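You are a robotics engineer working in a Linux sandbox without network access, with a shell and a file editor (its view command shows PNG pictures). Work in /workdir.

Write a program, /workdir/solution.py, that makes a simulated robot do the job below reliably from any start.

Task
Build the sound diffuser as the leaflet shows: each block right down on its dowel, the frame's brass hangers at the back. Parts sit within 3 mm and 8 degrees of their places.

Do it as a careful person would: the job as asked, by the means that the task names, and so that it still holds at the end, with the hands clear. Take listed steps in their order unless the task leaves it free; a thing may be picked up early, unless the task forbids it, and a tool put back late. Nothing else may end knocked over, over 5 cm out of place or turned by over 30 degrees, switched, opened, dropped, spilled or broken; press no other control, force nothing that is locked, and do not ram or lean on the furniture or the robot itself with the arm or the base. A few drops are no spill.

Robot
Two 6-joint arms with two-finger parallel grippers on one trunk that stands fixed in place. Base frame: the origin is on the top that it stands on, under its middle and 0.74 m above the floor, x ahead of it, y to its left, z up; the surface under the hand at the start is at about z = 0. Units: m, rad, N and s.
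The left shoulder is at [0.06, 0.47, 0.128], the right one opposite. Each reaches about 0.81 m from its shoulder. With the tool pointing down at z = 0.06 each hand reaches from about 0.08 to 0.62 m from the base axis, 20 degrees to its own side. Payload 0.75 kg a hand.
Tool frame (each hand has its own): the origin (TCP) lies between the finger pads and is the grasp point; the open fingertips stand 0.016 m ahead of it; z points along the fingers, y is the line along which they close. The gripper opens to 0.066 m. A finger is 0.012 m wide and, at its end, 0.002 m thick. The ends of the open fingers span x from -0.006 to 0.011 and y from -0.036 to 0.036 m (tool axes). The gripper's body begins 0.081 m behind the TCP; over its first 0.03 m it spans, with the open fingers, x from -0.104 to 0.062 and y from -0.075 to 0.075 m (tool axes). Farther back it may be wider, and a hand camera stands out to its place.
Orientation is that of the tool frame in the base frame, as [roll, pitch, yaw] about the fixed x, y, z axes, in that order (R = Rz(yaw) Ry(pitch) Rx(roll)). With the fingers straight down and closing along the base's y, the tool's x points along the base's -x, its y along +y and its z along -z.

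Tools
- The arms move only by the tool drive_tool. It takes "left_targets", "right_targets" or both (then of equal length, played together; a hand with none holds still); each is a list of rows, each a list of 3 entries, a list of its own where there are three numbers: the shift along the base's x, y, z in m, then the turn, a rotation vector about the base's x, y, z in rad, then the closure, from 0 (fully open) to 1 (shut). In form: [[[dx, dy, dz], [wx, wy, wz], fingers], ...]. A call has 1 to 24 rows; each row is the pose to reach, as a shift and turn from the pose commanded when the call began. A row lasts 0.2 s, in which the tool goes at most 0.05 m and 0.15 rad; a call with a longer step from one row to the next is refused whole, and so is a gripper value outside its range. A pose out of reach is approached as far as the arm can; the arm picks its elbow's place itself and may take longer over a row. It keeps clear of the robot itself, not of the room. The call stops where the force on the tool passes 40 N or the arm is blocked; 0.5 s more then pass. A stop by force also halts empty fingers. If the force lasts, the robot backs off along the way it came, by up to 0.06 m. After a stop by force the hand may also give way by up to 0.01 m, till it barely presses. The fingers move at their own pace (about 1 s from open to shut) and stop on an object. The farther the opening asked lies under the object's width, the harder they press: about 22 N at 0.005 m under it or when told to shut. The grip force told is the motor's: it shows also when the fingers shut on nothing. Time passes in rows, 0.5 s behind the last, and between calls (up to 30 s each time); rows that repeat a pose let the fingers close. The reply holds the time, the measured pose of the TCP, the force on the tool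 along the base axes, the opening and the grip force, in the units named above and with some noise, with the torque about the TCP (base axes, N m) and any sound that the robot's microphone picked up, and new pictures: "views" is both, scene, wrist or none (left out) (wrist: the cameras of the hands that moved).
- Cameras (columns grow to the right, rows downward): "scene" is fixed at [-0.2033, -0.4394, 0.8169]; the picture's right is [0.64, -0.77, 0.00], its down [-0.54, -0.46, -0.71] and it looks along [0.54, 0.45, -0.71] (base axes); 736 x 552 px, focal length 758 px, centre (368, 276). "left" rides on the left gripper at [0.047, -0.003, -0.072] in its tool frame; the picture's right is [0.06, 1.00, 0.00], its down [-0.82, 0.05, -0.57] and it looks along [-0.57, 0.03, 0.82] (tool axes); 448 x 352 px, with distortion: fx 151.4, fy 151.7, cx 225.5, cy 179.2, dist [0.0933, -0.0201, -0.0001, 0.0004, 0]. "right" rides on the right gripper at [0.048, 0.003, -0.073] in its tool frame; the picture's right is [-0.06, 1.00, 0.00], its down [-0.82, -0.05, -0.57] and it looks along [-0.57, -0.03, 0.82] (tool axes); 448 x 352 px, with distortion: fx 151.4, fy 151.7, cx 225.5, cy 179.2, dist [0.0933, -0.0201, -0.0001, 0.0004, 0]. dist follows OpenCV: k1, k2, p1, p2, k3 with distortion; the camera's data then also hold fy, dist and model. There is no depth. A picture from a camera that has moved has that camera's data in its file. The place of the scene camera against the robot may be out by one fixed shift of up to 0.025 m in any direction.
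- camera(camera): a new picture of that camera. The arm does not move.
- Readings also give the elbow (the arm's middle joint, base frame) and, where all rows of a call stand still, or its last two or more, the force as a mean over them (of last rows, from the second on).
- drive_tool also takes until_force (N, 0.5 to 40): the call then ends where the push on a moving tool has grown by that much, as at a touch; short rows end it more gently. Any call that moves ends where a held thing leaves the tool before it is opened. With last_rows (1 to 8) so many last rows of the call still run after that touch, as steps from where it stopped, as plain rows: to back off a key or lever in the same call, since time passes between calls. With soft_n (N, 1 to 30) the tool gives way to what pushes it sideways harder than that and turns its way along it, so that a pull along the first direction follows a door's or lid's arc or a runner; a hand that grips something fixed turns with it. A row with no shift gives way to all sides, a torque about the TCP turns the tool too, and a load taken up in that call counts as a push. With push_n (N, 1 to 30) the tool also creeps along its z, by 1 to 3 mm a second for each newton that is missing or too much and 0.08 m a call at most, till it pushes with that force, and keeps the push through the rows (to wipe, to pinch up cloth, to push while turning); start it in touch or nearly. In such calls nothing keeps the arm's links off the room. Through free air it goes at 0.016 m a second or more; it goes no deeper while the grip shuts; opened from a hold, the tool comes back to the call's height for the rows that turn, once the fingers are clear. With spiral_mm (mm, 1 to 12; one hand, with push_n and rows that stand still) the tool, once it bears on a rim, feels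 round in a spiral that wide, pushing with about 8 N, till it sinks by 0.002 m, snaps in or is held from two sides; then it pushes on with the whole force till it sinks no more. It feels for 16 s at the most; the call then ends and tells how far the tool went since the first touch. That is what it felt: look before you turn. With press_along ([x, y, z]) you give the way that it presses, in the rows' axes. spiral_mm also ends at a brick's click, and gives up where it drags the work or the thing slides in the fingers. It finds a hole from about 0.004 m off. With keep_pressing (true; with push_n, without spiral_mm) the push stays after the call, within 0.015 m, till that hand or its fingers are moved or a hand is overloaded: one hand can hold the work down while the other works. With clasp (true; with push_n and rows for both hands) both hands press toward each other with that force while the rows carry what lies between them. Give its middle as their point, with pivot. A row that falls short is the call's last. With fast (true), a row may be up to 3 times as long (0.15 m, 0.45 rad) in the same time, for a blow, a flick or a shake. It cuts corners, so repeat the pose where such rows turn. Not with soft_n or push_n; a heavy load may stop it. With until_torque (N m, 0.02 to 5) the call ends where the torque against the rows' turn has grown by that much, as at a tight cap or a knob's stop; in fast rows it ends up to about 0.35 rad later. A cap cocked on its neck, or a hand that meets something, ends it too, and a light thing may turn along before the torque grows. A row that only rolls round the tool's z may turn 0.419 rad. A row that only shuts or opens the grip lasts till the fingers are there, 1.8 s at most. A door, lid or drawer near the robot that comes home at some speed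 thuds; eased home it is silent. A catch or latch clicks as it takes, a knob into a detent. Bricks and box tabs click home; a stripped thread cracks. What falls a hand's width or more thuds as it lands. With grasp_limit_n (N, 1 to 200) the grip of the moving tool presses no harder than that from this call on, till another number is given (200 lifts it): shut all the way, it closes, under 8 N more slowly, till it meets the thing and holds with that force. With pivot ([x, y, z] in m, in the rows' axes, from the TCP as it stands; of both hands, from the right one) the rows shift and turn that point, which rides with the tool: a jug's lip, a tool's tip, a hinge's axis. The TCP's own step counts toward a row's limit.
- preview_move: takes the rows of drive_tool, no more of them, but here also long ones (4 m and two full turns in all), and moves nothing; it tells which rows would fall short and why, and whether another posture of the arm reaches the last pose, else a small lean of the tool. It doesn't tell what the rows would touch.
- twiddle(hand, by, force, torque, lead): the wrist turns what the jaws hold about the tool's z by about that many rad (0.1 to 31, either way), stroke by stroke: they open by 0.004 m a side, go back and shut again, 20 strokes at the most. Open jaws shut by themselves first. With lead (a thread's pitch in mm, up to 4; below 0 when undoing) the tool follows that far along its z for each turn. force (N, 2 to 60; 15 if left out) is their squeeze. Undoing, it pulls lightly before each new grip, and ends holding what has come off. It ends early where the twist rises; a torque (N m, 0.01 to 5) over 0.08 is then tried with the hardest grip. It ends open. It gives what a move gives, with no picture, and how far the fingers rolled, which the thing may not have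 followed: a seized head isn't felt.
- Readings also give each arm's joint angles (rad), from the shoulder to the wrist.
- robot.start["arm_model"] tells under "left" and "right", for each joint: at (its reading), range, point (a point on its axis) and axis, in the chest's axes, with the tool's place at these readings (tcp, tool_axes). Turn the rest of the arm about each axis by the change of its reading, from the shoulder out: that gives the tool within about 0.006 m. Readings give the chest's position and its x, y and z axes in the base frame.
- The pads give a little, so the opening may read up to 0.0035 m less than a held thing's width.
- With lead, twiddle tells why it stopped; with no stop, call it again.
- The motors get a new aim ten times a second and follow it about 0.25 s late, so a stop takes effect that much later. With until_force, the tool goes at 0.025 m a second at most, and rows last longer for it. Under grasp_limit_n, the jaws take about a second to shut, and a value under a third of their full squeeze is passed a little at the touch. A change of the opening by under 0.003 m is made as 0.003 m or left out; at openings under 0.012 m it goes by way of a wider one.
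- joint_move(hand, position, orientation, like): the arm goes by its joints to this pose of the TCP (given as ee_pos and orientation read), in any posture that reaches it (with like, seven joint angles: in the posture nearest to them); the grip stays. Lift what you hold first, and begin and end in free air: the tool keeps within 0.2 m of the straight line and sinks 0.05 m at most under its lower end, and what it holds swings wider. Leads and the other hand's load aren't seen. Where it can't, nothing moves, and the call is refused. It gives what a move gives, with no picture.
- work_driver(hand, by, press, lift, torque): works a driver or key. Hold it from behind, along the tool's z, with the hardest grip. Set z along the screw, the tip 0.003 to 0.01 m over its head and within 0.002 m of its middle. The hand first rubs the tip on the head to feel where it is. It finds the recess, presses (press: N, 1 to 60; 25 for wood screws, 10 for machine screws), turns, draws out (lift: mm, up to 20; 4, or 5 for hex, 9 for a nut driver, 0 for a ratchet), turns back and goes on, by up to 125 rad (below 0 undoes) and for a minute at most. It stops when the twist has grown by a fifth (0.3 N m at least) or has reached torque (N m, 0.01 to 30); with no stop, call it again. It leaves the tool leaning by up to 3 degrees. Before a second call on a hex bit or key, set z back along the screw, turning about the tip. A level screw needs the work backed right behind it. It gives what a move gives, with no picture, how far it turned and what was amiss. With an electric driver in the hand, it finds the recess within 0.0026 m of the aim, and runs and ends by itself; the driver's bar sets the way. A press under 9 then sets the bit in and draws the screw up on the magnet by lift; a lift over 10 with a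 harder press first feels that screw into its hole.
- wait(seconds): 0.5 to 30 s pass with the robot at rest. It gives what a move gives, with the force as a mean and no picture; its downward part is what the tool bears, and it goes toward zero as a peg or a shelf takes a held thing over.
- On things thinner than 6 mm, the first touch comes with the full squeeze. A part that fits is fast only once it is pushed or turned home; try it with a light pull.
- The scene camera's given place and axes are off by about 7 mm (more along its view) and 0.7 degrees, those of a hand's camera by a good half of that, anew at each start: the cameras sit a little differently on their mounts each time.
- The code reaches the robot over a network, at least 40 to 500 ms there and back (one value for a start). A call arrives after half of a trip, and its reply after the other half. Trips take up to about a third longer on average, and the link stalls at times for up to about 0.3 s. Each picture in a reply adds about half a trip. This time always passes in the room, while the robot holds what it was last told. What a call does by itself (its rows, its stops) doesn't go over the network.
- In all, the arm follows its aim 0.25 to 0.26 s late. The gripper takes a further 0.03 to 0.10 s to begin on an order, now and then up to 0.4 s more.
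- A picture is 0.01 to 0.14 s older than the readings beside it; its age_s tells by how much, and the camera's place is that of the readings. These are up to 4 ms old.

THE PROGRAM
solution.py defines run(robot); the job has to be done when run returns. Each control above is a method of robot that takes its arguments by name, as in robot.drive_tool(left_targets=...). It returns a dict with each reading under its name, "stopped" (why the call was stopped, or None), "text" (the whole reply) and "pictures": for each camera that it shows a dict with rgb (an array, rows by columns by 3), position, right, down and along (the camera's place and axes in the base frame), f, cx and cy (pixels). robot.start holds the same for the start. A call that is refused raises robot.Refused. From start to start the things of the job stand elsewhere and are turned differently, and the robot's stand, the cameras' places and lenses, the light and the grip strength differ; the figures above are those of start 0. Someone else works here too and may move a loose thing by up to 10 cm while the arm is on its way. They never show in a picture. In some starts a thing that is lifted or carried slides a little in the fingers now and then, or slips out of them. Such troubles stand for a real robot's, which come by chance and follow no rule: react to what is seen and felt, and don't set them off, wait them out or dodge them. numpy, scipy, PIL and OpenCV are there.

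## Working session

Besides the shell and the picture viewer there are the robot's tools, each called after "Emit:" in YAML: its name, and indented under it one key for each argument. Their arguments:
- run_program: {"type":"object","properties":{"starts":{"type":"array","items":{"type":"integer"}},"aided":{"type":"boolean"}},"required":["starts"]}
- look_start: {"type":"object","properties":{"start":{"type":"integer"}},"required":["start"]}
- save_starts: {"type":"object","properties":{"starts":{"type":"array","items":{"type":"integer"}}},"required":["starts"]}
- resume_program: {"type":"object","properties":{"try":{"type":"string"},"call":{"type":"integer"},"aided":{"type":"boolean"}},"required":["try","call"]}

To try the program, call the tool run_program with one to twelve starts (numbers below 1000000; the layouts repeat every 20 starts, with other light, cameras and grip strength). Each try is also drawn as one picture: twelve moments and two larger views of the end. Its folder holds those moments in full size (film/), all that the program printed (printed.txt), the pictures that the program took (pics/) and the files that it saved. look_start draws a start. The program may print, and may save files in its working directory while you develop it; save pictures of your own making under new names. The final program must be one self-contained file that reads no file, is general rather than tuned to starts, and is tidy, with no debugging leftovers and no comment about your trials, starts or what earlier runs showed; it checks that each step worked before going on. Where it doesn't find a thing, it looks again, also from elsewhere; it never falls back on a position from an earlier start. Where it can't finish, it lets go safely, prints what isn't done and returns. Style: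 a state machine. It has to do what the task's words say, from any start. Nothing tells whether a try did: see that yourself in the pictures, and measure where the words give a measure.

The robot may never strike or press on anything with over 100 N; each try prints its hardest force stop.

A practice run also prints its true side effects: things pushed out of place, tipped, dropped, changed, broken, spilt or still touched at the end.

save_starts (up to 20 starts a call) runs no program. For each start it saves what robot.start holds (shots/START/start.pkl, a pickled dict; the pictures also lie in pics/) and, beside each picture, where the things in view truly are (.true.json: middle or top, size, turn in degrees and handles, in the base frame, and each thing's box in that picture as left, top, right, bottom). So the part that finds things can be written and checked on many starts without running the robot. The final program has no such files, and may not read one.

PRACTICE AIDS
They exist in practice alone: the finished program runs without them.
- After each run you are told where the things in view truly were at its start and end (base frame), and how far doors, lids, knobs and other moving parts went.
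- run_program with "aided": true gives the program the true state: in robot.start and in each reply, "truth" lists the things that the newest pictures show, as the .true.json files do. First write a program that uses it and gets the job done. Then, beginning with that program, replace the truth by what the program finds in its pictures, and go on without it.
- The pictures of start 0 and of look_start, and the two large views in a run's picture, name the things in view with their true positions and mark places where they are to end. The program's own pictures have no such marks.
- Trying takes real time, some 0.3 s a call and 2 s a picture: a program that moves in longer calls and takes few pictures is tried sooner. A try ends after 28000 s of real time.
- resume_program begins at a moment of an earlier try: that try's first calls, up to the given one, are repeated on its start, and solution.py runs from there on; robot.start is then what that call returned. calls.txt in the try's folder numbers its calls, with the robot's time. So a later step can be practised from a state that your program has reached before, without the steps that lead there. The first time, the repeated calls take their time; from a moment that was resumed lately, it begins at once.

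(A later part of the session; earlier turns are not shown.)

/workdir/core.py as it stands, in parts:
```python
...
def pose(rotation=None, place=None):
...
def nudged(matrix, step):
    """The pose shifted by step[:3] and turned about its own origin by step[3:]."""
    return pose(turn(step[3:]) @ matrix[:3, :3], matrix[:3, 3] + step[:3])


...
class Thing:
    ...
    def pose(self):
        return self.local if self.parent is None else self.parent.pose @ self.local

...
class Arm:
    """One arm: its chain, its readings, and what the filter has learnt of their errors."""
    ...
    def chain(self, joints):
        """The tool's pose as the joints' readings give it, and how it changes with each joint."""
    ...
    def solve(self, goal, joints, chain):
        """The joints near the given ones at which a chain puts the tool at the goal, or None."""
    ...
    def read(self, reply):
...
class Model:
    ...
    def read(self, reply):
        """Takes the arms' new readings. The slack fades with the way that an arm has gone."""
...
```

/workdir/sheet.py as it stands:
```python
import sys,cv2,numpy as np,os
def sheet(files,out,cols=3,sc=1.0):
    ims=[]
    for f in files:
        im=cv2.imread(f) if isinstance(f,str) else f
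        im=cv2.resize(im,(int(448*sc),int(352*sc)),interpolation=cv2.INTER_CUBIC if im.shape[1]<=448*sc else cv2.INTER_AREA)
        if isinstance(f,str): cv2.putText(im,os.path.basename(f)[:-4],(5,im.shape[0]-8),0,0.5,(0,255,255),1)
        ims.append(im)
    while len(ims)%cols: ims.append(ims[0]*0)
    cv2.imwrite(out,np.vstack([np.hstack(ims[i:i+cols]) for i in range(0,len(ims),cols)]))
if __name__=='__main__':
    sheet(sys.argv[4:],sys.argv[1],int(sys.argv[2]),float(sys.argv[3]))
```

```bash
cd /workdir; cut -c1-190 runs/006_start0/log.txt
```

```text
== survey call 0 t 0 real 0 cpu 0
   1 t4 l at [280  77 259] err [0.49 -2.74 -0.90|1.29 0.11 -0.18] dq [  6.2  29.3 -42.   -9.7  33.4   0.6] F [-3.2  6.  -3.5] op 65.9
   1 WATCH cam [0.18 -0.11 -0.00|0.02 -0.02 0.03] F83 g93 
   2 t7 l at [317  61 219] err [2.24 2.11 -0.62|0.04 -0.44 0.37] dq [-3.4 -6.6 12.9 -7.  -9.8  1.9] F [-4.1  5.1 -2.9] op 65.9
   2 WATCH cam [0.45 -1.47 -0.72|-0.04 -0.16 0.57] F84 g98 
   3 t10 l at [261  81 192] err [-3.22 1.91 -8.30|0.68 0.44 -0.35] dq [  4.2   0.5  25.1   2.9 -11.8   2.9] F [ 2.2 -6.1 -0.2] op 65.9
   3 WATCH cam [-0.26 -0.39 0.08|0.20 -0.32 -0.53] F93 g100 
   4 t13 l at [286 110 204] err [1.86 0.83 3.58|-1.44 -0.13 0.55] dq [-10.3 -14.    9.9  13.3 -17.8  -3.6] F [ 1.7 -2.5 -0.5] op 65.9
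   4 WATCH cam [-0.47 0.05 -0.78|0.04 0.48 0.47] F83 g97 
   5 t16 l at [313 309 245] err [-0.99 0.02 4.68|0.95 -0.54 -0.39] dq [ 14.4  -1.7 -13.8 -19.1  16.6   6.9] F [ 3.3 -1.6  1.7] op 65.9
   5 WATCH cam [0.57 -0.52 1.83|0.11 0.03 0.08] F88 g97 
   5 WATCH cam [0.03 -0.07 0.14|0.02 0.01 0.01] F88 x98 m98 l96 s100 m99 s100 l89 m86 g97 
   6 t22 l at [366 371 240] err [1.31 1.31 0.28|-0.44 -0.16 0.21] dq [-9.2 -0.5 -0.4  6.5 -4.1 -5.4] F [-3.8  0.8 -1.7] op 65.9
   6 WATCH cam [0.19 1.15 1.07|0.03 -0.19 0.06] F77 x99 m98 l94 s96 m86 s90 l100 m98 g98 
   6 WATCH cam [0.25 0.61 0.32|0.02 -0.05 0.11] F79 x99 m95 l94 s97 x92 m85 s90 l100 m98 g100 
   7 t28 r at [285 -26 216] err [-1.13 0.83 -3.98|-1.13 -0.50 0.33] dq [  9.4  11.5  -5.9 -17.1   8.1   0. ] F [-3.7 -7.8 -3.5] op 65.9
   7 WATCH cam [-6.23 6.99 1.07|-0.34 -1.22 -1.48] F86 x65 l97 m93 s88 g88 
   8 t33 r at [286   8 194] err [1.90 -1.36 -6.04|0.41 1.40 -0.54] dq [-14.    0.4  19.4  26.2 -15.5  -4.3] F [2.9 6.1 0.9] op 65.9
   8 WATCH cam [-1.12 -3.65 -2.17|0.44 0.23 -0.24] F82 x74 l97 s87 x62 m95 s98 l94 m81 g97 
   9 t36 r at [ 317 -193  245] err [2.52 -2.19 5.25|-0.62 -1.15 -0.18] dq [  2.8  -2.3 -14.4 -22.1  11.4   4.5] F [2.6 2.7 0. ] op 65.9
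   9 WATCH cam [0.51 1.10 1.55|-0.07 -0.11 0.34] F87 g96 
   9 WATCH cam [-0.02 0.19 0.08|-0.03 -0.04 0.01] F87 x84 s100 l90 m100 s100 l99 m95 s92 g96 
   10 t40 r at [ 363 -249  241] err [-1.07 2.26 0.77|0.50 -0.08 -0.21] dq [ 3.2 -2.6  0.7  6.2 -4.4  7.3] F [4.  2.7 2.3] op 65.9
   10 WATCH cam [2.53 -0.39 1.04|0.07 -0.04 0.08] F76 x86 s83 l95 m100 s100 l100 m72 s66 g100 
   10 WATCH cam [0.31 0.01 0.25|0.00 -0.05 0.02] F77 x87 s86 l95 m100 x92 s100 l100 m72 s66 g100 
   lost 0 frame [288.63  56.94  -0.07] -91.34965158907822 fixtures [array([574.19,  73.3 , -22.5 ])]
== choose call 10 t 40 real 49 cpu 13
   plan right short [ 259. -288.    6.] -> (2, 5) lean 15 tip 16.0 cost 3.4
== pick call 10 t 40 real 49 cpu 13
   11 t43 r at [ 258 -289   98] err [-2.89 -0.66 4.19|-0.29 -0.31 0.14] dq [ 13.5 -15.5  -1.1  -7.7  19.9  10.8] F [ 2.4  3.3 -0.1] op 59.0
   11 WATCH cam [-1.65 -2.03 -0.32|-0.12 0.42 0.15] F70 s96 l100 m98 x98 s99 l77 m98 *s100 g95 
   12 t45 r at [ 261 -292   67] err [0.36 -3.81 -0.99|0.08 -0.02 -0.49] dq [-11.   -6.4  10.2   0.   -5.6  -1.1] F [0.5 0.7 2.8] op 59.0
   13 t46 r at [ 260 -288   38] err [-0.54 0.55 -0.01|0.02 0.16 0.06] dq [ 1.1  0.6 -1.3  4.6  1.6 -3.6] F [0.7 0.5 3. ] op 59.0
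   13 WATCH cam [-1.19 -0.78 0.71|-0.15 0.24 0.02] s100 m97 x87 s91 l77 m98 *s96 g94 
   15 t49 r at [ 259 -286   68] err [0.52 2.02 0.24|0.07 -0.13 0.34] dq [ 3.8  3.8 -4.1 -1.7 -2.3 -0.7] F [ 0.6  0.4 -2.6] op 37.4
   15 WATCH cam [0.19 0.04 0.60|0.00 0.07 -0.01] s94 l100 x96 s96 l91 m96 *s100 held [0.47 -0.11 -0.32|-0.20 1.55 -0.16]
   truth [0.261, -0.15, 0.019] yaw -91.0 tilt 0 est-true [   0.3 -138.7   31.4] frame [0.303, 0.054, 0.016] -92.0
== seat call 15 t 49 real 60 cpu 13
   16 t53 r at [252 -43  79] err [3.56 -2.47 -4.94|0.51 0.84 -0.41] dq [-17.3   4.4  13.1  27.  -16.  -24.8] F [-1.2 -3.7  0.2] op 37.4
   16 WATCH cam [0.50 -1.19 0.22|-0.15 0.10 0.06] F76 x42 m99 l96 s94 x72 m83 s100 l91 *s89 held [-0.13 -0.19 0.64|0.77 0.28 0.39]
   17 t55 r at [246 -42  67] err [-0.93 -0.09 -1.71|-0.27 -0.00 0.36] dq [ 2.1  3.5 -0.1 -1.6  1.3 -3.4] F [-0.7 -0.1  0.9] op 37.4
   17 WATCH cam [-0.10 -0.09 -0.02|0.00 0.01 -0.04] F80 x43 m95 l100 s92 x73 m82 s93 l89 *s90 held [0.09 0.14 -0.16|-0.24 0.05 -0.01]
   misfit [-1.14 -0.43 18.36|-0.31 0.23 0.40]
   18 t56 r at [248 -42  67] err [0.93 -0.19 -1.89|-0.28 -0.13 -0.44] dq [ 0.6  4.4 -0.9 -8.  -1.7 12.1] F [ 2.   3.7 -1.5] op 37.4
   18 WATCH cam [-0.14 -0.00 0.16|-0.00 -0.00 0.03] F78 x41 m94 l97 s95 x91 m85 s87 l87 *s87 held [0.00 -0.02 0.00|0.02 0.01 0.05]
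   misfit [0.91 -0.35 18.25|-0.29 -0.13 -0.47]
   19 t57 r at [246 -42  68] err [-0.66 -0.06 -0.99|-0.13 0.14 0.13] dq [ 0.6  2.2 -0.2  1.8  1.5 -2.5] F [ 2.3  5.9 -2.1] op 37.4
   misfit [-0.75 -0.13 19.00|-0.13 0.14 0.13]
   20 t58 r at [247 -42  68] err [0.16 0.22 -0.82|0.10 0.14 0.02] dq [-1.5  1.9  0.4  4.9 -2.3 -4.6] F [ 2.2  4.4 -0.9] op 37.4
   misfit [0.08 0.29 19.18|0.10 0.14 0.02]
   21 t60 r at [247 -39  52] err [-0.07 2.96 9.28|1.20 -0.33 0.31] dq [  0.8 -17.   -3.6   7.4   0.6  -8.8] F [-0.7 -3.2 10.4] op 37.4 CONTACT
   21 WATCH cam [-0.06 -0.34 -0.04|0.05 -0.06 -0.00] F75 x44 m95 l100 s100 x78 m81 s94 l86 *s58 held [1.03 -0.58 -1.91|1.13 4.77 0.64]
   misfit [0.76 1.91 4.82|-3.53 -1.24 -0.71]
   22 t62 r at [247 -40  46] err [0.47 3.12 18.73|1.55 -0.30 0.08] dq [ -1.3 -36.1  -8.6   6.1  19.7  -1.1] F [ -5.1 -14.   28.3] op 37.4 CONTACT
   22 WATCH cam [-0.21 -0.69 -0.46|-0.02 -0.07 -0.06] F75 x54 x85 m58 s84 l79 *s77 held [1.87 0.63 -1.89|-1.17 1.39 0.16]
   24 t67 r at [249 -40  96] err [1.01 1.54 0.77|0.20 -0.09 0.13] dq [-0.9  2.9 -6.2  1.9  0.3 -4.2] F [ 0.1 -0.2 -2.7] op 45.4
   24 WATCH cam [-0.21 0.00 0.39|-0.05 0.06 -0.04] F81 x46 m95 l98 s100 x62 m79 s91 l78 *s98 g95 
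   truth [0.261, -0.15, 0.019] yaw -91.0 tilt 0 est-true [-12.2 108.8  11. ] frame [0.303, 0.055, 0.016] -92.0
   SEATED (2, 5) [-0.15 0.49 -0.90|0.48 0.52 1.34]
== choose call 24 t 67 real 86 cpu 15
   plan right short [ 260. -148.    4.] -> (1, 4) lean 8 tip 19.5 cost 2.8
== pick call 24 t 67 real 87 cpu 15
   25 t71 r at [ 262 -147   92] err [-0.15 -0.07 3.64|-0.60 -1.54 0.19] dq [ 15.6  -6.7  -1.4 -33.3   8.3  26. ] F [ 1.7  3.7 -1.6] op 56.5
   25 WATCH cam [-0.20 0.30 1.10|0.03 0.20 0.14] F75 x95 s89 l93 m93 *s93 l83 m90 s86 g93 
   26 t73 r at [ 262 -147   65] err [-0.31 1.32 1.80|0.29 0.16 -0.54] dq [ 0.2 -1.4 -5.2  5.6  4.3  6.3] F [-0.7  1.1  2.3] op 56.5
   27 t74 r at [ 262 -150   33] err [0.06 -1.72 -0.26|-0.07 -0.13 -0.29] dq [-0.8 -3.   5.9 -4.  -2.1  6.9] F [0.3 1.4 2.2] op 56.5
   27 WATCH cam [-1.00 -0.29 -0.61|0.11 -0.34 0.13] F61 s88 l95 m97 *s99 l87 g86 
   29 t77 r at [ 262 -150   61] err [-0.37 0.48 -1.07|0.04 0.11 0.44] dq [ 0.1  2.   1.   2.7 -4.  -8.5] F [-0.1 -1.2 -4. ] op 37.4
   29 WATCH cam [0.16 -0.28 0.30|-0.05 0.07 0.05] F63 x100 s87 l95 *s100 l80 s85 held [0.51 -0.10 0.08|0.04 0.86 0.41]
   truth [0.26, -0.151, 0.048] yaw -91.0 tilt 0 est-true [ 2.  -0.4  0.3] frame [0.303, 0.055, 0.016] -92.0
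== seat call 29 t 77 real 99 cpu 16
   30 t81 r at [289   0  94] err [1.69 0.14 -2.16|0.77 0.96 0.11] dq [-11.4   2.7   4.6  24.9  -9.7 -20.3] F [-2.1 -4.4 -0.4] op 37.4
   30 WATCH cam [0.23 0.15 0.20|-0.09 0.15 -0.10] F85 x61 m100 l96 s96 x66 m80 s99 l97 *s85 s88 held [-0.03 -0.06 0.31|0.53 0.28 0.05]
   31 t83 r at [287  -2  80] err [0.57 -0.78 0.16|0.03 0.23 -0.00] dq [-3.2 -0.6  0.6  4.4  1.9 -4.3] F [0.4 0.5 2.1] op 37.4
   31 WATCH cam [0.02 -0.13 0.13|-0.06 0.00 0.02] F88 x45 m96 l97 s95 x71 m81 s99 l97 *s89 s88 held [-0.04 0.05 0.09|-0.12 0.00 0.10]
   misfit [0.45 -0.81 35.13|-0.03 0.36 -0.06]
   32 t84 r at [286  -2  77] err [-0.95 -0.75 -2.73|-0.15 0.04 -0.10] dq [ 1.4  0.6  8.2 -1.  -6.4  3. ] F [ 2.1  4.3 -0.6] op 37.4
   32 WATCH cam [0.05 -0.10 -0.06|-0.00 0.01 0.02] F85 x46 m97 l95 s96 x68 m85 s99 l97 *s85 s87 held [-0.01 0.05 0.05|-0.12 0.03 0.03]
   misfit [-1.01 -0.86 32.16|-0.18 0.17 -0.10]
   33 t85 r at [288  -1  81] err [1.34 0.64 1.65|0.10 -0.11 0.40] dq [-1.9  1.3 -7.7  0.3  4.7 -8.7] F [-1.4 -0.9 -2.5] op 37.4
   misfit [1.41 0.69 36.64|0.10 -0.11 0.40]
   34 t86 r at [286  -1  80] err [-0.67 0.24 0.14|-0.17 -0.02 -0.07] dq [ 2.2  1.1 -2.6 -2.5  3.7  4.5] F [3.7 5.9 0.4] op 37.4
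   misfit [-0.67 0.16 35.14|-0.17 -0.02 -0.07]
   35 t87 r at [286  -1  80] err [-0.29 0.16 -0.06|0.02 0.15 0.01] dq [-0.3  0.8 -1.   2.7  1.3 -1.1] F [1.7 3.6 0.7] op 37.4
   misfit [-0.36 0.17 34.94|0.02 0.15 0.01]
   36 t88 r at [287  -2  78] err [0.43 -0.40 -1.65|0.04 -0.09 -0.37] dq [-0.3 -0.1  6.  -1.9 -7.7  6.1] F [ 2.8  5.1 -0.7] op 37.4
   misfit [0.47 -0.38 33.35|0.04 -0.09 -0.37]
   37 t90 r at [287  -1  67] err [0.31 0.56 2.90|0.04 0.08 0.16] dq [-0.8 -0.8 -8.6  2.   9.8 -3.5] F [-0.4  1.   2. ] op 37.4
   37 WATCH cam [-0.11 0.06 -0.00|0.02 -0.02 0.04] F85 m100 l96 s95 x83 m88 s99 l97 *s90 s88 x34 held [-0.02 -0.00 0.03|0.00 0.01 0.03]
   misfit [0.14 0.76 22.88|0.05 0.07 0.17]
   38 t91 r at [287  -2  64] err [-0.05 -0.32 -0.44|0.03 0.08 0.26] dq [-1.1 -0.2  1.9  2.6 -1.  -6.5] F [0.6 0.  1.6] op 37.4
   misfit [-0.09 -0.30 19.55|0.03 0.08 0.26]
   39 t93 r at [286   0  44] err [-0.29 1.17 4.96|0.80 -0.29 -0.20] dq [  1.1 -12.5   6.1   1.9  -8.6   3.2] F [ 1.   0.1 12. ] op 37.4 CONTACT
   39 WATCH cam [0.14 -0.18 0.00|-0.05 0.01 -0.04] F81 m93 l100 s95 m85 s99 *s77 s73 x35 held [-0.22 -0.24 0.21|0.12 -0.46 0.22]
   misfit [0.34 1.36 -1.29|1.21 -0.38 -0.40]
   41 t97 r at [286  -1  89] err [-0.57 -0.40 -4.90|-0.23 -0.04 -0.13] dq [  1.8   4.3   9.1  -3.  -10.4   4. ] F [-0.5  1.1 -2.3] op 45.4
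   41 WATCH cam [-0.12 -0.02 0.06|0.03 0.03 -0.01] F85 x56 m99 l96 s96 x63 m90 s99 l97 *s95 s97 g96 
   truth [0.288, -0.004, 0.03] yaw -2.0 tilt 0 est-true [ 0.5  1.1 -0.4] frame [0.303, 0.055, 0.016] -92.0
   SEATED (1, 4) [-0.26 0.54 -1.25|0.51 0.30 -0.17]
== choose call 41 t 97 real 124 cpu 17
== finish call 41 t 97 real 124 cpu 17
   42 t101 r at [ 270 -421  261] err [-0.48 -1.35 10.78|-0.29 -1.89 -0.21] dq [  6.3 -19.  -22.2 -12.8  10.3   8.4] F [3.5 1.1 2. ] op 45.4
   truth [0.288, -0.004, 0.03] yaw -2.0 tilt 0 est-true [ 0.5  1.1 -0.4] frame [0.303, 0.055, 0.016] -92.0
   SEATED (1, 4) [-0.26 0.54 -1.25|0.51 0.30 -0.17]
```

```bash
cd /workdir; python3 sheet.py v/s.png 2 0.9 runs/006_start0/o_{013,018,021,022}.jpg;  python3 sheet.py v/t.png 2 0.9 runs/006_start0/o_{024,037,039,041}.jpg
```

```text
(no output)
```

View /workdir/v/s.png

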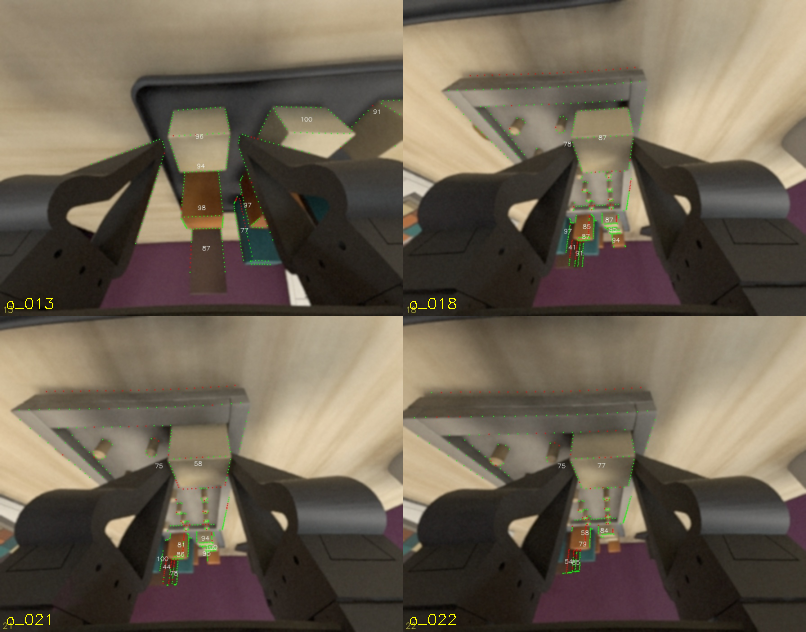

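```bash
cd /workdir; cat > zoom.py <<'EOF'
import sys,cv2,numpy as np
# zoom.py out cols scale x0 y0 x1 y1 files
out,cols,sc=sys.argv[1],int(sys.argv[2]),float(sys.argv[3]); x0,y0,x1,y1=map(int,sys.argv[4:8])
ims=[]
for f in sys.argv[8:]:
    im=cv2.imread(f); k=im.shape[1]/448; im=im[int(y0*k):int(y1*k),int(x0*k):int(x1*k)]
    im=cv2.resize(im,(int((x1-x0)*sc),int((y1-y0)*sc)),interpolation=cv2.INTER_CUBIC); cv2.putText(im,f.split('/')[-1],(3,14),0,.5,(0,255,255),1); ims.append(im)
while len(ims)%cols: ims.append(ims[0]*0)
cv2.imwrite(out,np.vstack([np.hstack(ims[i:i+cols]) for i in range(0,len(ims),cols)]))
EOF
python3 zoom.py v/s.png 2 2.8 30 60 300 250 runs/006_start0/o_{018,021,037,041}.jpg
```

```text
(no output)
```

View /workdir/v/s.png

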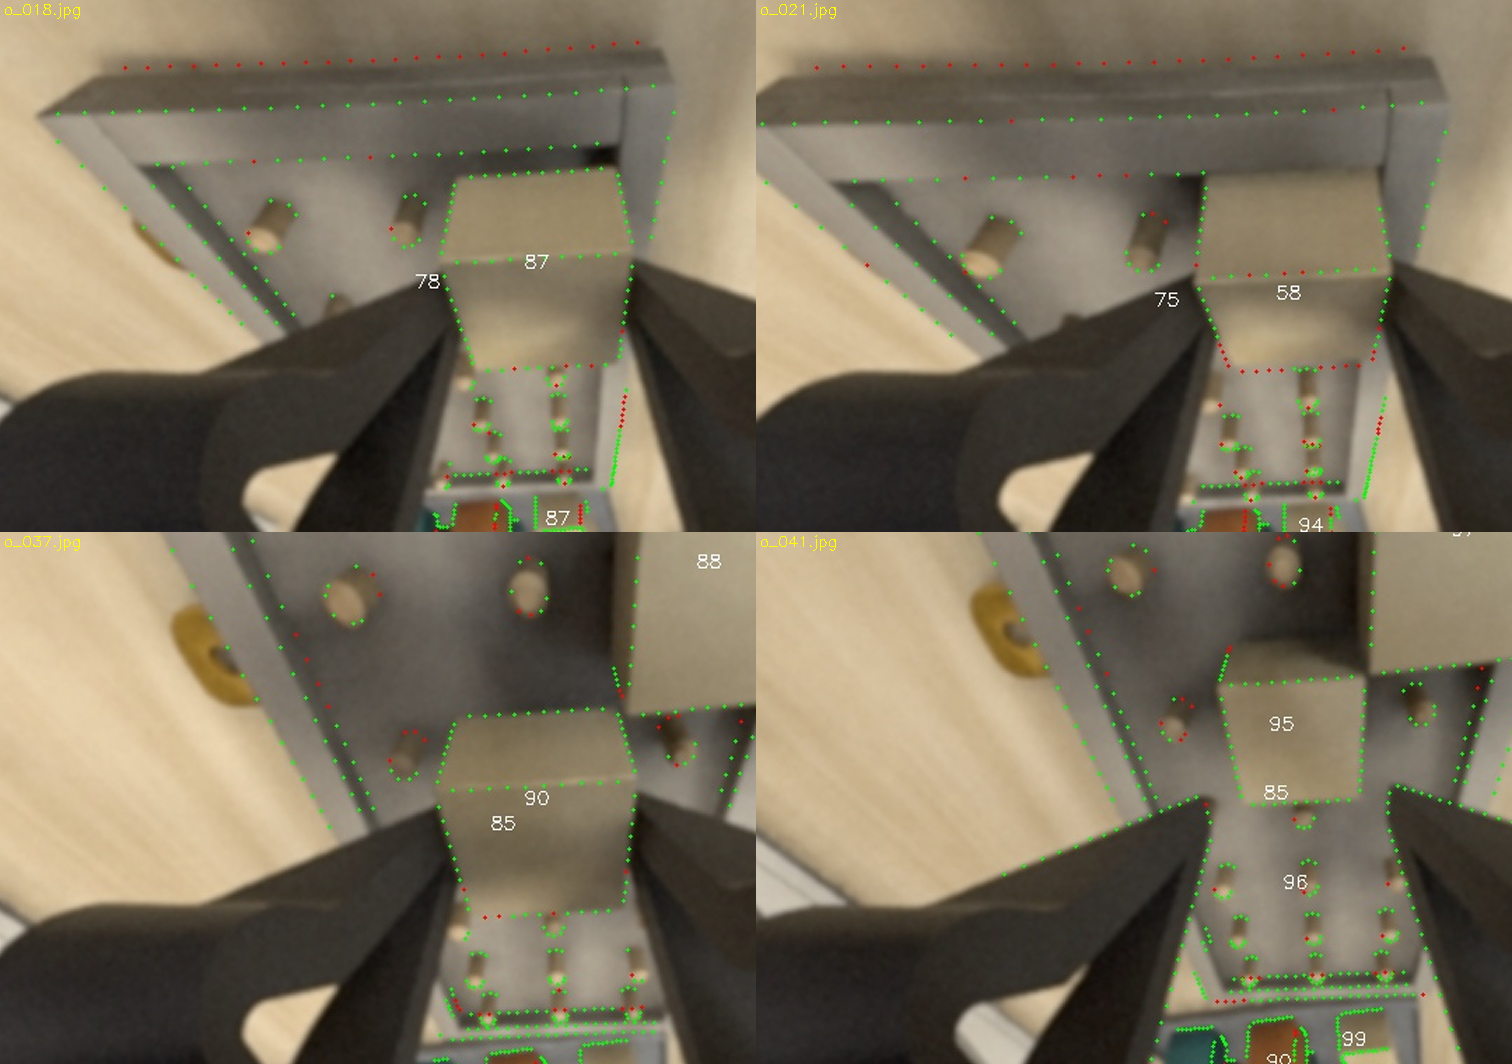

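```bash
cd /workdir; cat > jl.py <<'EOF'
import sys,pickle
from core import *
np.set_printoptions(suppress=True,linewidth=200,precision=1,formatter={'float':lambda x:'%6.1f'%x})
def joint_log(run):
    C=pickle.load(open(f'runs/{run}/calls.pkl','rb')); st=C[0]
    arms={h:Arm(h,st) for h in('left','right')}; out=[]
    for n,(name,k,r) in enumerate(C[1:],1):
        for h,a in arms.items():
            q0=a.joints.copy(); a.read(r)
            if h+'_targets' in k:
                rows=k[h+'_targets']; c0=a.command; Q=[]; q=q0
                for row in rows:
                    q=a.solve(nudged(c0,np.r_[row[0],row[1]]),q,a.chain); Q.append(q)
                a.command=nudged(c0,np.r_[rows[-1][0],rows[-1][1]])
                out.append(dict(n=n,h=h,t=r['time_s'],q0=q0,q=a.joints.copy(),Q=np.array(Q),F=a.force,T=r[h+'_torque']))
    return out
if __name__=='__main__':
    last=None
    for o in joint_log(sys.argv[1]):
        if int(sys.argv[2])<=o['n']<=int(sys.argv[3]) and last is not None:
            print(o['n'],len(o['Q']),'dc',(o['Q'][-1]-last)*1e3,'dq',(o['q']-o['q0'])*1e3,'lag',(o['Q'][-1]-o['q'])*1e3)
        last=o['Q'][-1]
EOF
python3 jl.py 006_start0 11 41
```

```text
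11 8 dc [ 266.2 -345.8  914.1 -260.6 -718.9  370.2] dq [ 271.8 -361.3  913.0 -262.3 -699.0  375.0] lag [ -12.1    0.5    9.3   12.5  -23.5  -15.4]
12 4 dc [ -17.7   90.0   46.8  -26.1 -125.4   36.2] dq [ -20.7   67.6   57.0  -26.1 -131.0   35.1] lag [  -9.1   22.9   -0.9   12.5  -17.9  -14.3]
13 4 dc [  16.9   85.1   39.0  -41.6 -116.1   57.2] dq [  12.0   85.7   37.7  -36.9 -114.5   53.6] lag [  -4.2   22.3    0.4    7.9  -19.5  -10.7]
14 2 dc [   0.0   -0.0   -0.0    0.0    0.0    0.0] dq [   0.4    0.3    4.0   -1.4   -9.0   -1.4] lag [  -4.6   22.0   -3.6    9.3  -10.5   -9.2]
15 4 dc [   0.4  -96.2  -60.3   47.4  120.7  -64.5] dq [   3.8  -76.6  -52.4   41.1  121.1  -57.8] lag [  -8.0    2.5  -11.5   15.6  -10.9  -16.0]
16 15 dc [ 221.2  534.8 -718.7  423.7  100.0 -1541.6] dq [ 203.9  523.2 -705.6  450.7   90.2 -1566.4] lag [   9.3   14.1  -24.6  -11.5   -1.2    8.8]
17 4 dc [  12.7   16.3   26.8    3.4  -24.0   -9.6] dq [  14.8   19.8   10.7    1.8  -22.7  -13.0] lag [   7.2   10.5   -8.5   -9.9   -2.5   12.2]
18 2 dc [  -6.1  -20.2    1.7   -8.9   -5.1   13.3] dq [   0.1    0.2    0.8  -10.8   -6.8   19.4] lag [   1.0   -9.9   -7.6   -7.9   -0.8    6.1]
19 2 dc [  -1.0   -4.1    1.0   12.5    7.6  -17.3] dq [  -0.4   -2.0    0.8   10.3    2.8  -15.8] lag [   0.4  -12.1   -7.4   -5.8    4.0    4.5]
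20 2 dc [  -0.6   -2.2    0.2   -5.1   -7.1    5.4] dq [  -2.1   -0.3    0.6    3.1   -3.7   -2.2] lag [   1.9  -14.0   -7.9  -13.9    0.6   12.2]
21 7 dc [   7.3   57.1   33.0   13.0  -71.4  -18.5] dq [   2.3   22.3   29.4   15.2  -70.8  -22.4] lag [   7.0   20.8   -4.2  -16.1   -0.0   16.1]
22 7 dc [ -33.0    3.3   78.8  136.2 -127.2 -154.6] dq [ -29.3  -15.8   73.8  134.9 -108.1 -146.9] lag [   3.3   39.9    0.8  -14.7  -19.1    8.4]
23 2 dc [  -0.0   -0.0    0.0   -0.0   -0.0    0.0] dq [  -2.7   -0.7    0.8    1.2    0.6   -1.0] lag [   6.0   40.5   -0.0  -15.9  -19.7    9.5]
24 5 dc [  -4.1 -134.2  -92.4  -47.0  166.8   68.7] dq [  -0.9  -76.7  -74.7  -47.1  142.1   61.7] lag [   2.8  -17.0  -17.7  -15.8    5.0   16.4]
25 16 dc [   7.5 -113.4  154.9 -420.5  240.0 1810.8] dq [  17.3 -120.1  137.5 -453.8  248.4 1836.8] lag [  -7.0  -10.3   -0.3   17.6   -3.3   -9.6]
26 4 dc [ -20.7   61.4   46.8   27.1  -94.1  -13.7] dq [ -16.7   42.2   41.6   27.5  -85.0   -2.6] lag [ -11.0    8.9    4.9   17.2  -12.4  -20.7]
27 4 dc [  -0.2   56.6   43.9  -19.5  -97.1   18.4] dq [  -1.0   53.6   49.8  -20.3  -99.2   18.5] lag [ -10.2   11.9   -1.0   18.0  -10.2  -20.8]
28 2 dc [  -0.0   -0.0   -0.0    0.0    0.0   -0.0] dq [   0.4    0.4    2.0   -2.1   -4.2    4.3] lag [ -10.6   11.5   -3.0   20.1   -6.0  -25.1]
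29 4 dc [   0.4  -73.2  -52.8   11.8   94.0  -19.9] dq [   0.1  -53.8  -37.7   14.5   89.6  -27.9] lag [ -10.3   -7.9  -18.1   17.3   -1.5  -17.2]
30 15 dc [  21.6  370.9 -674.7  234.8  237.0 -1644.3] dq [   6.3  355.8 -670.2  259.2  232.0 -1664.6] lag [   5.0    7.2  -22.7   -7.1    3.5    3.1]
31 4 dc [   8.1    6.5   53.1  -14.7  -43.5    5.4] dq [   4.8    5.8   37.6   -7.9  -41.6   -1.7] lag [   8.3    7.9   -7.2  -13.9    1.6   10.2]
32 2 dc [   4.0  -18.4    1.6   -6.1   -4.7    4.2] dq [   5.3   -0.1    9.8   -7.0  -11.1    7.2] lag [   6.9  -10.5  -15.4  -12.9    7.9    7.3]
33 2 dc [  -6.5   -1.7  -22.7   -1.0    9.0   -6.3] dq [  -2.5   -0.4  -14.4   -0.7    9.0  -10.5] lag [   2.9  -11.8  -23.7  -13.3    7.9   11.4]
34 2 dc [   7.0   -1.3   21.7   -0.3   -7.5   11.3] dq [   4.1   -0.2    5.0   -2.8   -0.9   13.2] lag [   5.9  -12.9   -7.0  -10.7    1.4    9.5]
35 2 dc [  -6.4   -1.0    2.6    6.7   -3.6   -5.8] dq [  -2.5   -0.3    1.5    5.2   -2.3   -5.6] lag [   1.9  -13.6   -6.0   -9.3    0.1    9.3]
36 2 dc [   0.3   -0.7    1.0   -5.8   -1.3    2.7] dq [   0.0   -0.8    7.0   -4.6   -9.0    7.2] lag [   2.2  -13.5  -11.9  -10.4    7.8    4.8]
37 4 dc [   0.3   34.0   19.2    6.1  -33.2  -11.0] dq [  -0.5   15.1   10.5    5.7  -23.4  -13.7] lag [   3.1    5.3   -3.3  -10.0   -2.1    7.5]
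38 2 dc [   0.4    0.7    8.8   -3.7   -9.5    4.3] dq [  -0.7    0.5   10.7    0.9  -10.6   -3.4] lag [   4.1    5.5   -5.2  -14.6   -1.0   15.1]
39 7 dc [   5.2   32.1   34.8    4.4  -67.4   -4.6] dq [   2.1   19.5   40.9    2.8  -75.9    2.4] lag [   7.2   18.1  -11.3  -13.1    7.6    8.2]
40 2 dc [  -0.0   -0.0    0.0    0.0   -0.0   -0.0] dq [  -0.2    0.3   -0.9   -1.6    0.0    0.5] lag [   7.4   17.8  -10.4  -11.5    7.5    7.7]
41 5 dc [   0.9  -85.5  -91.0   -9.7  131.3   21.6] dq [   1.8  -50.6  -72.0   -9.5  125.2   18.1] lag [   6.5  -17.1  -29.4  -11.6   13.7   11.1]
```

```bash
cd /workdir; cat > k3.py <<'EOF'
import sys,pickle
from core import *
np.set_printoptions(suppress=True,linewidth=200,precision=1,formatter={'float':lambda x:'%6.1f'%x})
st,LOG=pickle.load(open(f'runs/004_start0/log.pkl','rb'))
a=Arm('left',st); last=None
for i,L in enumerate(LOG):
    if L['h']!='left': continue
    q0=a.joints.copy(); a.read(L['r']); qc=a.solve(pose(L['R'],L['p']),a.joints,a.chain)
    if last is not None and abs(qc-last).max()<.06:
        s=[0,1,2,4]; J=a.chain(a.joints)[1]; tau=J.T@np.r_[a.force,L['r']['left_torque']]
        print('%2d'%i,L['tag'][:6].ljust(6),'dc',((qc-last)*1e3)[s],'dq',((a.joints-q0)*1e3)[s],'lag',((qc-a.joints)*1e3)[s],'tau',(tau*10)[s])
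    last=qc
EOF
python3 k3.py
```

```text
 8 step0  dc [  -1.9    1.7   -2.7    1.0] dq [  -1.4   -0.7    1.0   -0.7] lag [  -7.3  -24.3    3.5   -9.6] tau [   0.1    5.0   -5.6   -6.6]
 9 step0  dc [  -1.9    1.7   -2.7    1.0] dq [  -1.3   -0.7    0.0   -0.2] lag [  -8.0  -21.9    0.8   -8.5] tau [  -1.8    7.6   -4.4   -7.2]
10 step0  dc [  -1.9    1.7   -2.7    1.0] dq [  -3.1    0.1   -0.7    1.2] lag [  -6.8  -20.4   -1.2   -8.7] tau [  -0.4    8.0    1.8   -3.2]
11 step0  dc [  -1.9    1.7   -2.7    1.0] dq [   0.4   -0.4   -0.5    0.0] lag [  -9.0  -18.3   -3.4   -7.8] tau [  -2.4   10.8    6.7   -0.9]
12 step0  dc [  -1.9    1.7   -2.7    1.0] dq [  -2.4   -1.1   -2.4    3.4] lag [  -8.5  -15.5   -3.7  -10.2] tau [   3.1    7.7    8.5    1.8]
13 step0  dc [  -1.9    1.7   -2.7    1.0] dq [  -0.3    0.2   -1.7    0.5] lag [ -10.0  -13.9   -4.7   -9.7] tau [  -1.6    7.1    8.1    2.0]
14 step0  dc [  -1.9    1.7   -2.7    1.0] dq [  -1.8   -0.4   -1.9    0.1] lag [ -10.2  -11.8   -5.6   -8.7] tau [   3.4    7.9   10.7    3.1]
15 step0  dc [  -1.9    1.7   -2.8    1.0] dq [  -2.2    0.3   -1.6   -0.5] lag [  -9.8  -10.3   -6.7   -7.3] tau [   1.8    8.5   12.8    4.6]
16 step0  dc [   1.9   -1.7    2.8   -1.0] dq [  -0.2    0.1   -0.8    0.8] lag [  -7.8  -12.1   -3.1   -9.1] tau [   1.9    8.0   11.5    3.7]
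17 step0  dc [   1.9   -1.7    2.7   -1.0] dq [   0.1   -0.2   -0.4    0.3] lag [  -6.0  -13.7    0.0  -10.4] tau [   0.6    6.8    4.1   -0.8]
18 step0  dc [   1.9   -1.7    2.7   -1.0] dq [   0.6   -0.4    0.3   -0.5] lag [  -4.7  -15.0    2.5  -10.9] tau [   0.3    1.1   -5.3   -4.7]
19 step0  dc [   1.9   -1.7    2.7   -1.0] dq [  -0.2   -0.3    0.3   -0.2] lag [  -2.6  -16.5    4.9  -11.7] tau [  -3.3   -3.0  -14.9   -9.1]
20 step0  dc [   1.9   -1.7    2.7   -1.0] dq [   1.1   -0.4    0.3    0.2] lag [  -1.8  -17.8    7.3  -12.9] tau [   2.0    1.5   -9.3   -7.1]
21 step0  dc [   1.9   -1.7    2.7   -1.0] dq [   1.3   -0.3    2.3    0.4] lag [  -1.2  -19.2    7.6  -14.3] tau [  -2.7    1.6  -13.0   -9.5]
22 step0  dc [   1.9   -1.7    2.7   -1.0] dq [   2.5   -0.1    0.1    0.1] lag [  -1.8  -20.8   10.2  -15.3] tau [   0.7   -3.0  -15.5   -8.7]
23 step0  dc [   1.9   -1.7    2.7   -1.0] dq [   0.5   -0.2    0.3    0.0] lag [  -0.4  -22.3   12.6  -16.3] tau [  -2.4   -2.6  -15.9   -9.4]
24 step0  dc [   1.9   -1.7    2.7   -1.0] dq [   1.5   -0.6    6.1   -1.9] lag [   0.0  -23.5    9.1  -15.4] tau [  -0.7   -4.0  -21.5  -12.8]
25 step0  dc [   1.9   -1.7    2.6   -1.0] dq [   4.2    0.1    0.8   -1.0] lag [  -2.3  -25.2   11.0  -15.4] tau [   0.7    0.9  -17.5  -12.2]
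26 step0  dc [   1.9   -1.7    2.6   -1.0] dq [   1.0   -3.7    4.9   -0.9] lag [  -1.4  -23.1    8.7  -15.4] tau [   2.1   -4.2  -22.4  -13.0]
27 step0  dc [   1.9   -1.7    2.6   -1.0] dq [   3.5   -0.4    1.0   -0.3] lag [  -3.0  -24.4   10.3  -16.0] tau [  -0.5    1.5  -18.8  -13.0]
28 step0  dc [  -1.9    1.7   -2.6    1.0] dq [   0.0   -0.2   -0.1    0.2] lag [  -4.9  -22.5    7.7  -15.3] tau [   0.2    3.4  -12.4  -10.0]
29 step0  dc [  -1.9    1.7   -2.6    1.0] dq [  -0.1   -0.2    0.4   -0.9] lag [  -6.8  -20.6    4.7  -13.4] tau [   0.0    4.4  -14.1  -11.2]
30 step0  dc [  -1.9    1.7   -2.6    1.0] dq [   0.0   -0.2   -0.1    0.2] lag [  -8.7  -18.8    2.1  -12.6] tau [   3.2    0.8   -7.1   -5.4]
31 step0  dc [  -1.9    1.7   -2.7    1.0] dq [  -0.3   -0.6    0.5   -0.9] lag [ -10.3  -16.5   -1.0  -10.7] tau [   1.8    3.4   -3.4   -3.6]
32 step1  dc [  -1.2   -2.6    4.1   -1.5] dq [  -1.6   -1.2    0.9   -0.1] lag [ -10.0  -17.9    2.2  -12.1] tau [   2.4    4.9   -6.0   -6.1]
33 step1  dc [  -1.2   -2.6    4.1   -1.5] dq [  -1.3   -0.1   -0.1    0.1] lag [  -9.9  -20.4    6.4  -13.8] tau [  -1.7   -2.3  -16.0   -9.7]
34 step1  dc [  -1.2   -2.6    4.1   -1.5] dq [  -1.4   -0.5    3.4   -0.3] lag [  -9.7  -22.4    7.1  -14.9] tau [  -3.4    3.2  -14.9  -11.1]
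35 step1  dc [  -1.3   -2.6    4.1   -1.5] dq [  -1.1   -1.2    5.3   -3.1] lag [  -9.9  -23.8    5.9  -13.4] tau [   1.3    0.4  -18.6  -12.6]
36 step1  dc [  -1.3   -2.6    4.0   -1.5] dq [  -2.3   -0.3    0.3   -0.2] lag [  -8.8  -26.1    9.6  -14.6] tau [   2.1   -0.1  -16.6  -11.0]
37 step1  dc [  -1.3   -2.6    4.0   -1.5] dq [  -1.3   -3.3    4.9   -1.5] lag [  -8.8  -25.4    8.7  -14.5] tau [   0.3    0.5  -20.1  -13.7]
38 step1  dc [  -1.3   -2.6    4.0   -1.4] dq [  -1.5   -3.0    4.2   -0.9] lag [  -8.6  -24.9    8.5  -15.1] tau [   1.8   -0.3  -15.8   -9.9]
39 step1  dc [  -1.3   -2.6    4.0   -1.4] dq [  -0.5   -2.9    3.6   -1.2] lag [  -9.3  -24.6    8.8  -15.3] tau [   0.4    0.2  -15.1  -10.0]
40 step1  dc [   1.3    2.6   -4.0    1.4] dq [  -0.1   -0.4    0.7   -0.4] lag [  -7.9  -21.6    4.1  -13.5] tau [  -1.1    3.0   -6.2   -5.6]
41 step1  dc [   1.3    2.6   -4.0    1.4] dq [   0.1   -0.9    0.6   -0.7] lag [  -6.7  -18.1   -0.5  -11.3] tau [   1.5    7.8    2.5   -1.4]
42 step1  dc [   1.3    2.6   -4.0    1.5] dq [  -0.1   -0.1   -0.5    0.3] lag [  -5.4  -15.5   -4.0  -10.2] tau [   0.2    5.9    3.4   -0.3]
43 step1  dc [   1.3    2.6   -4.0    1.5] dq [  -0.5   -0.3   -3.2    2.1] lag [  -3.7  -12.6   -4.9  -10.8] tau [  -0.4   10.7    9.9    1.2]
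44 step1  dc [   1.3    2.6   -4.1    1.5] dq [   0.1   -0.6   -2.0    0.3] lag [  -2.5   -9.5   -6.9   -9.6] tau [  -2.5    8.6   15.2    6.4]
45 step1  dc [   1.2    2.6   -4.1    1.5] dq [   0.2    0.5   -4.3    0.8] lag [  -1.5   -7.3   -6.7   -9.0] tau [  -3.6    7.8   14.5    6.3]
46 step1  dc [   1.2    2.6   -4.1    1.5] dq [   2.4   -0.1   -1.9    2.1] lag [  -2.6   -4.6   -8.8   -9.7] tau [  -4.6    7.8   11.7    4.1]
47 step1  dc [   1.2    2.6   -4.1    1.5] dq [   1.4   -0.0   -6.2    0.6] lag [  -2.8   -1.9   -6.7   -8.7] tau [  -3.8    6.5   13.6    5.7]
48 step1  dc [   1.2    2.6   -4.1    1.5] dq [   0.7    0.1   -1.5    0.6] lag [  -2.3    0.6   -9.4   -7.8] tau [   1.6    9.4   18.3    7.9]
49 step1  dc [   1.2    2.6   -4.1    1.5] dq [   1.4   -0.0   -5.4    2.3] lag [  -2.4    3.2   -8.1   -8.6] tau [   1.3    5.1   15.1    7.8]
50 step1  dc [   1.2    2.6   -4.1    1.5] dq [   0.3    1.9   -4.8    2.1] lag [  -1.5    3.9   -7.5   -9.1] tau [   0.3    4.8   19.7   11.1]
51 step1  dc [   1.2    2.6   -4.2    1.5] dq [   2.6    3.3   -4.4    1.0] lag [  -2.8    3.3   -7.2   -8.6] tau [  -1.7    8.6   20.4    9.9]
52 step1  dc [  -1.2   -2.6    4.2   -1.5] dq [  -0.2   -0.2   -0.1   -0.9] lag [  -3.8    0.8   -2.9   -9.2] tau [   4.6    5.4   16.6    8.8]
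53 step1  dc [  -1.2   -2.6    4.1   -1.5] dq [   0.2    0.3   -0.5    0.4] lag [  -5.2   -2.1    1.7  -11.1] tau [  -2.2   -0.5    6.6    4.7]
54 step1  dc [  -1.2   -2.6    4.1   -1.5] dq [   0.3    0.4   -0.5    1.0] lag [  -6.7   -5.1    6.4  -13.7] tau [   1.7    2.7   -0.4   -1.2]
55 step1  dc [  -1.2   -2.6    4.1   -1.5] dq [  -0.5   -0.2    2.3   -1.2] lag [  -7.5   -7.5    8.2  -14.0] tau [  -1.2   -3.1  -10.4   -5.3]
56 step2  dc [   0.0   -1.2   -1.7    2.9] dq [  -0.3    0.2    0.2    0.4] lag [  -7.2   -8.9    6.3  -11.5] tau [   2.3   -4.4  -12.7   -7.1]
57 step2  dc [   0.0   -1.2   -1.7    2.9] dq [   0.1   -0.1    0.5   -0.1] lag [  -7.3  -10.0    4.2   -8.5] tau [   4.0   -4.2  -11.0   -6.1]
58 step2  dc [   0.0   -1.2   -1.7    2.9] dq [   0.0    0.0    0.2    2.7] lag [  -7.3  -11.2    2.2   -8.3] tau [  -0.2    2.6   -0.1   -2.1]
59 step2  dc [  -0.0   -1.2   -1.7    2.9] dq [  -0.2   -0.2    0.1    4.1] lag [  -7.1  -12.2    0.4   -9.5] tau [   0.7    6.7    6.4    0.6]
60 step2  dc [  -0.0   -1.2   -1.7    2.9] dq [   0.1   -0.4   -0.6    4.4] lag [  -7.2  -12.9   -0.7  -11.0] tau [  -0.7    3.8    7.1    2.3]
61 step2  dc [  -0.0   -1.2   -1.7    2.9] dq [  -0.4   -0.4   -0.2    2.1] lag [  -6.8  -13.7   -2.3  -10.2] tau [   4.1    5.2    2.5   -1.6]
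62 step2  dc [  -0.0   -1.1   -1.8    2.9] dq [  -0.2   -0.2   -0.3    0.3] lag [  -6.6  -14.6   -3.7   -7.6] tau [   3.1    4.8    1.3   -2.1]
63 step2  dc [  -0.0   -1.1   -1.8    2.9] dq [   0.5    0.2   -1.1    4.3] lag [  -7.1  -16.0   -4.5   -9.0] tau [  -0.2    6.3    4.8   -0.5]
64 step2  dc [   0.0    1.1    1.8   -2.9] dq [   0.1   -0.2   -0.4    0.3] lag [  -7.2  -14.7   -2.3  -12.2] tau [   0.9    8.1    5.1   -1.0]
65 step2  dc [   0.0    1.1    1.8   -2.9] dq [  -0.3   -0.8    0.3   -0.9] lag [  -6.9  -12.8   -0.8  -14.2] tau [   3.3    0.8   -6.0   -4.6]
66 step2  dc [   0.0    1.2    1.7   -2.9] dq [   0.0    0.0   -0.2   -0.6] lag [  -7.0  -11.7    1.1  -16.5] tau [  -5.3    2.2   -3.8   -2.7]
67 step2  dc [   0.0    1.2    1.7   -2.9] dq [  -0.1    0.2   -0.1   -2.6] lag [  -6.9  -10.7    3.0  -16.7] tau [   0.5   -1.6   -6.3   -3.0]
68 step2  dc [  -0.0    1.2    1.7   -2.9] dq [   0.2   -0.0   -0.1   -2.1] lag [  -7.1   -9.5    4.8  -17.5] tau [   3.1    1.4   -3.5   -2.2]
69 step2  dc [   0.0    1.2    1.7   -2.9] dq [  -0.3   -0.3    0.6   -4.0] lag [  -6.8   -8.1    5.9  -16.4] tau [   3.1   -0.4   -5.9   -3.3]
70 step2  dc [  -0.0    1.2    1.7   -2.9] dq [  -0.1    0.0   -0.1   -1.4] lag [  -6.7   -6.9    7.7  -17.8] tau [   1.7   -1.9   -3.9   -1.0]
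71 step2  dc [   0.0    1.2    1.7   -2.9] dq [  -0.0   -0.0    2.1   -5.1] lag [  -6.7   -5.6    7.4  -15.6] tau [   3.9   -5.7  -11.8   -5.1]
72 step2  dc [  -0.0    1.2    1.7   -2.9] dq [   0.2    0.2    0.4   -3.4] lag [  -6.8   -4.6    8.7  -15.1] tau [  -1.9   -4.0   -8.1   -3.3]
73 step2  dc [   0.0    1.2    1.7   -2.9] dq [  -0.6   -0.5    3.3   -2.1] lag [  -6.3   -2.9    7.0  -15.9] tau [   2.4   -6.9  -10.9   -3.6]
74 step2  dc [   0.0    1.2    1.7   -2.9] dq [  -0.1   -0.5    2.0   -3.7] lag [  -6.2   -1.2    6.7  -15.0] tau [   1.1   -7.3   -6.6   -0.6]
75 step2  dc [   0.0    1.2    1.6   -2.9] dq [   0.2    1.0    4.6   -4.1] lag [  -6.4   -0.9    3.8  -13.8] tau [  -1.3   -7.4  -12.4   -4.7]
76 step2  dc [   0.0   -1.2   -1.6    2.9] dq [  -0.2   -0.1    0.5   -0.1] lag [  -6.2   -2.0    1.6  -10.8] tau [   0.4   -3.8   -3.0   -0.2]
77 step2  dc [   0.0   -1.2   -1.7    2.9] dq [   0.4    0.5   -0.3    0.9] lag [  -6.7   -3.7    0.3   -8.8] tau [  -2.9   -0.9   -2.7   -2.3]
78 step2  dc [   0.0   -1.2   -1.7    2.9] dq [  -0.3    0.0    0.2    2.5] lag [  -6.4   -5.0   -1.5   -8.4] tau [  -3.9    1.8    8.6    4.3]
79 step2  dc [   0.0   -1.2   -1.7    2.9] dq [  -0.1    0.1   -0.4    2.3] lag [  -6.3   -6.2   -2.8   -7.8] tau [  -4.1    4.1    6.9    2.2]
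```

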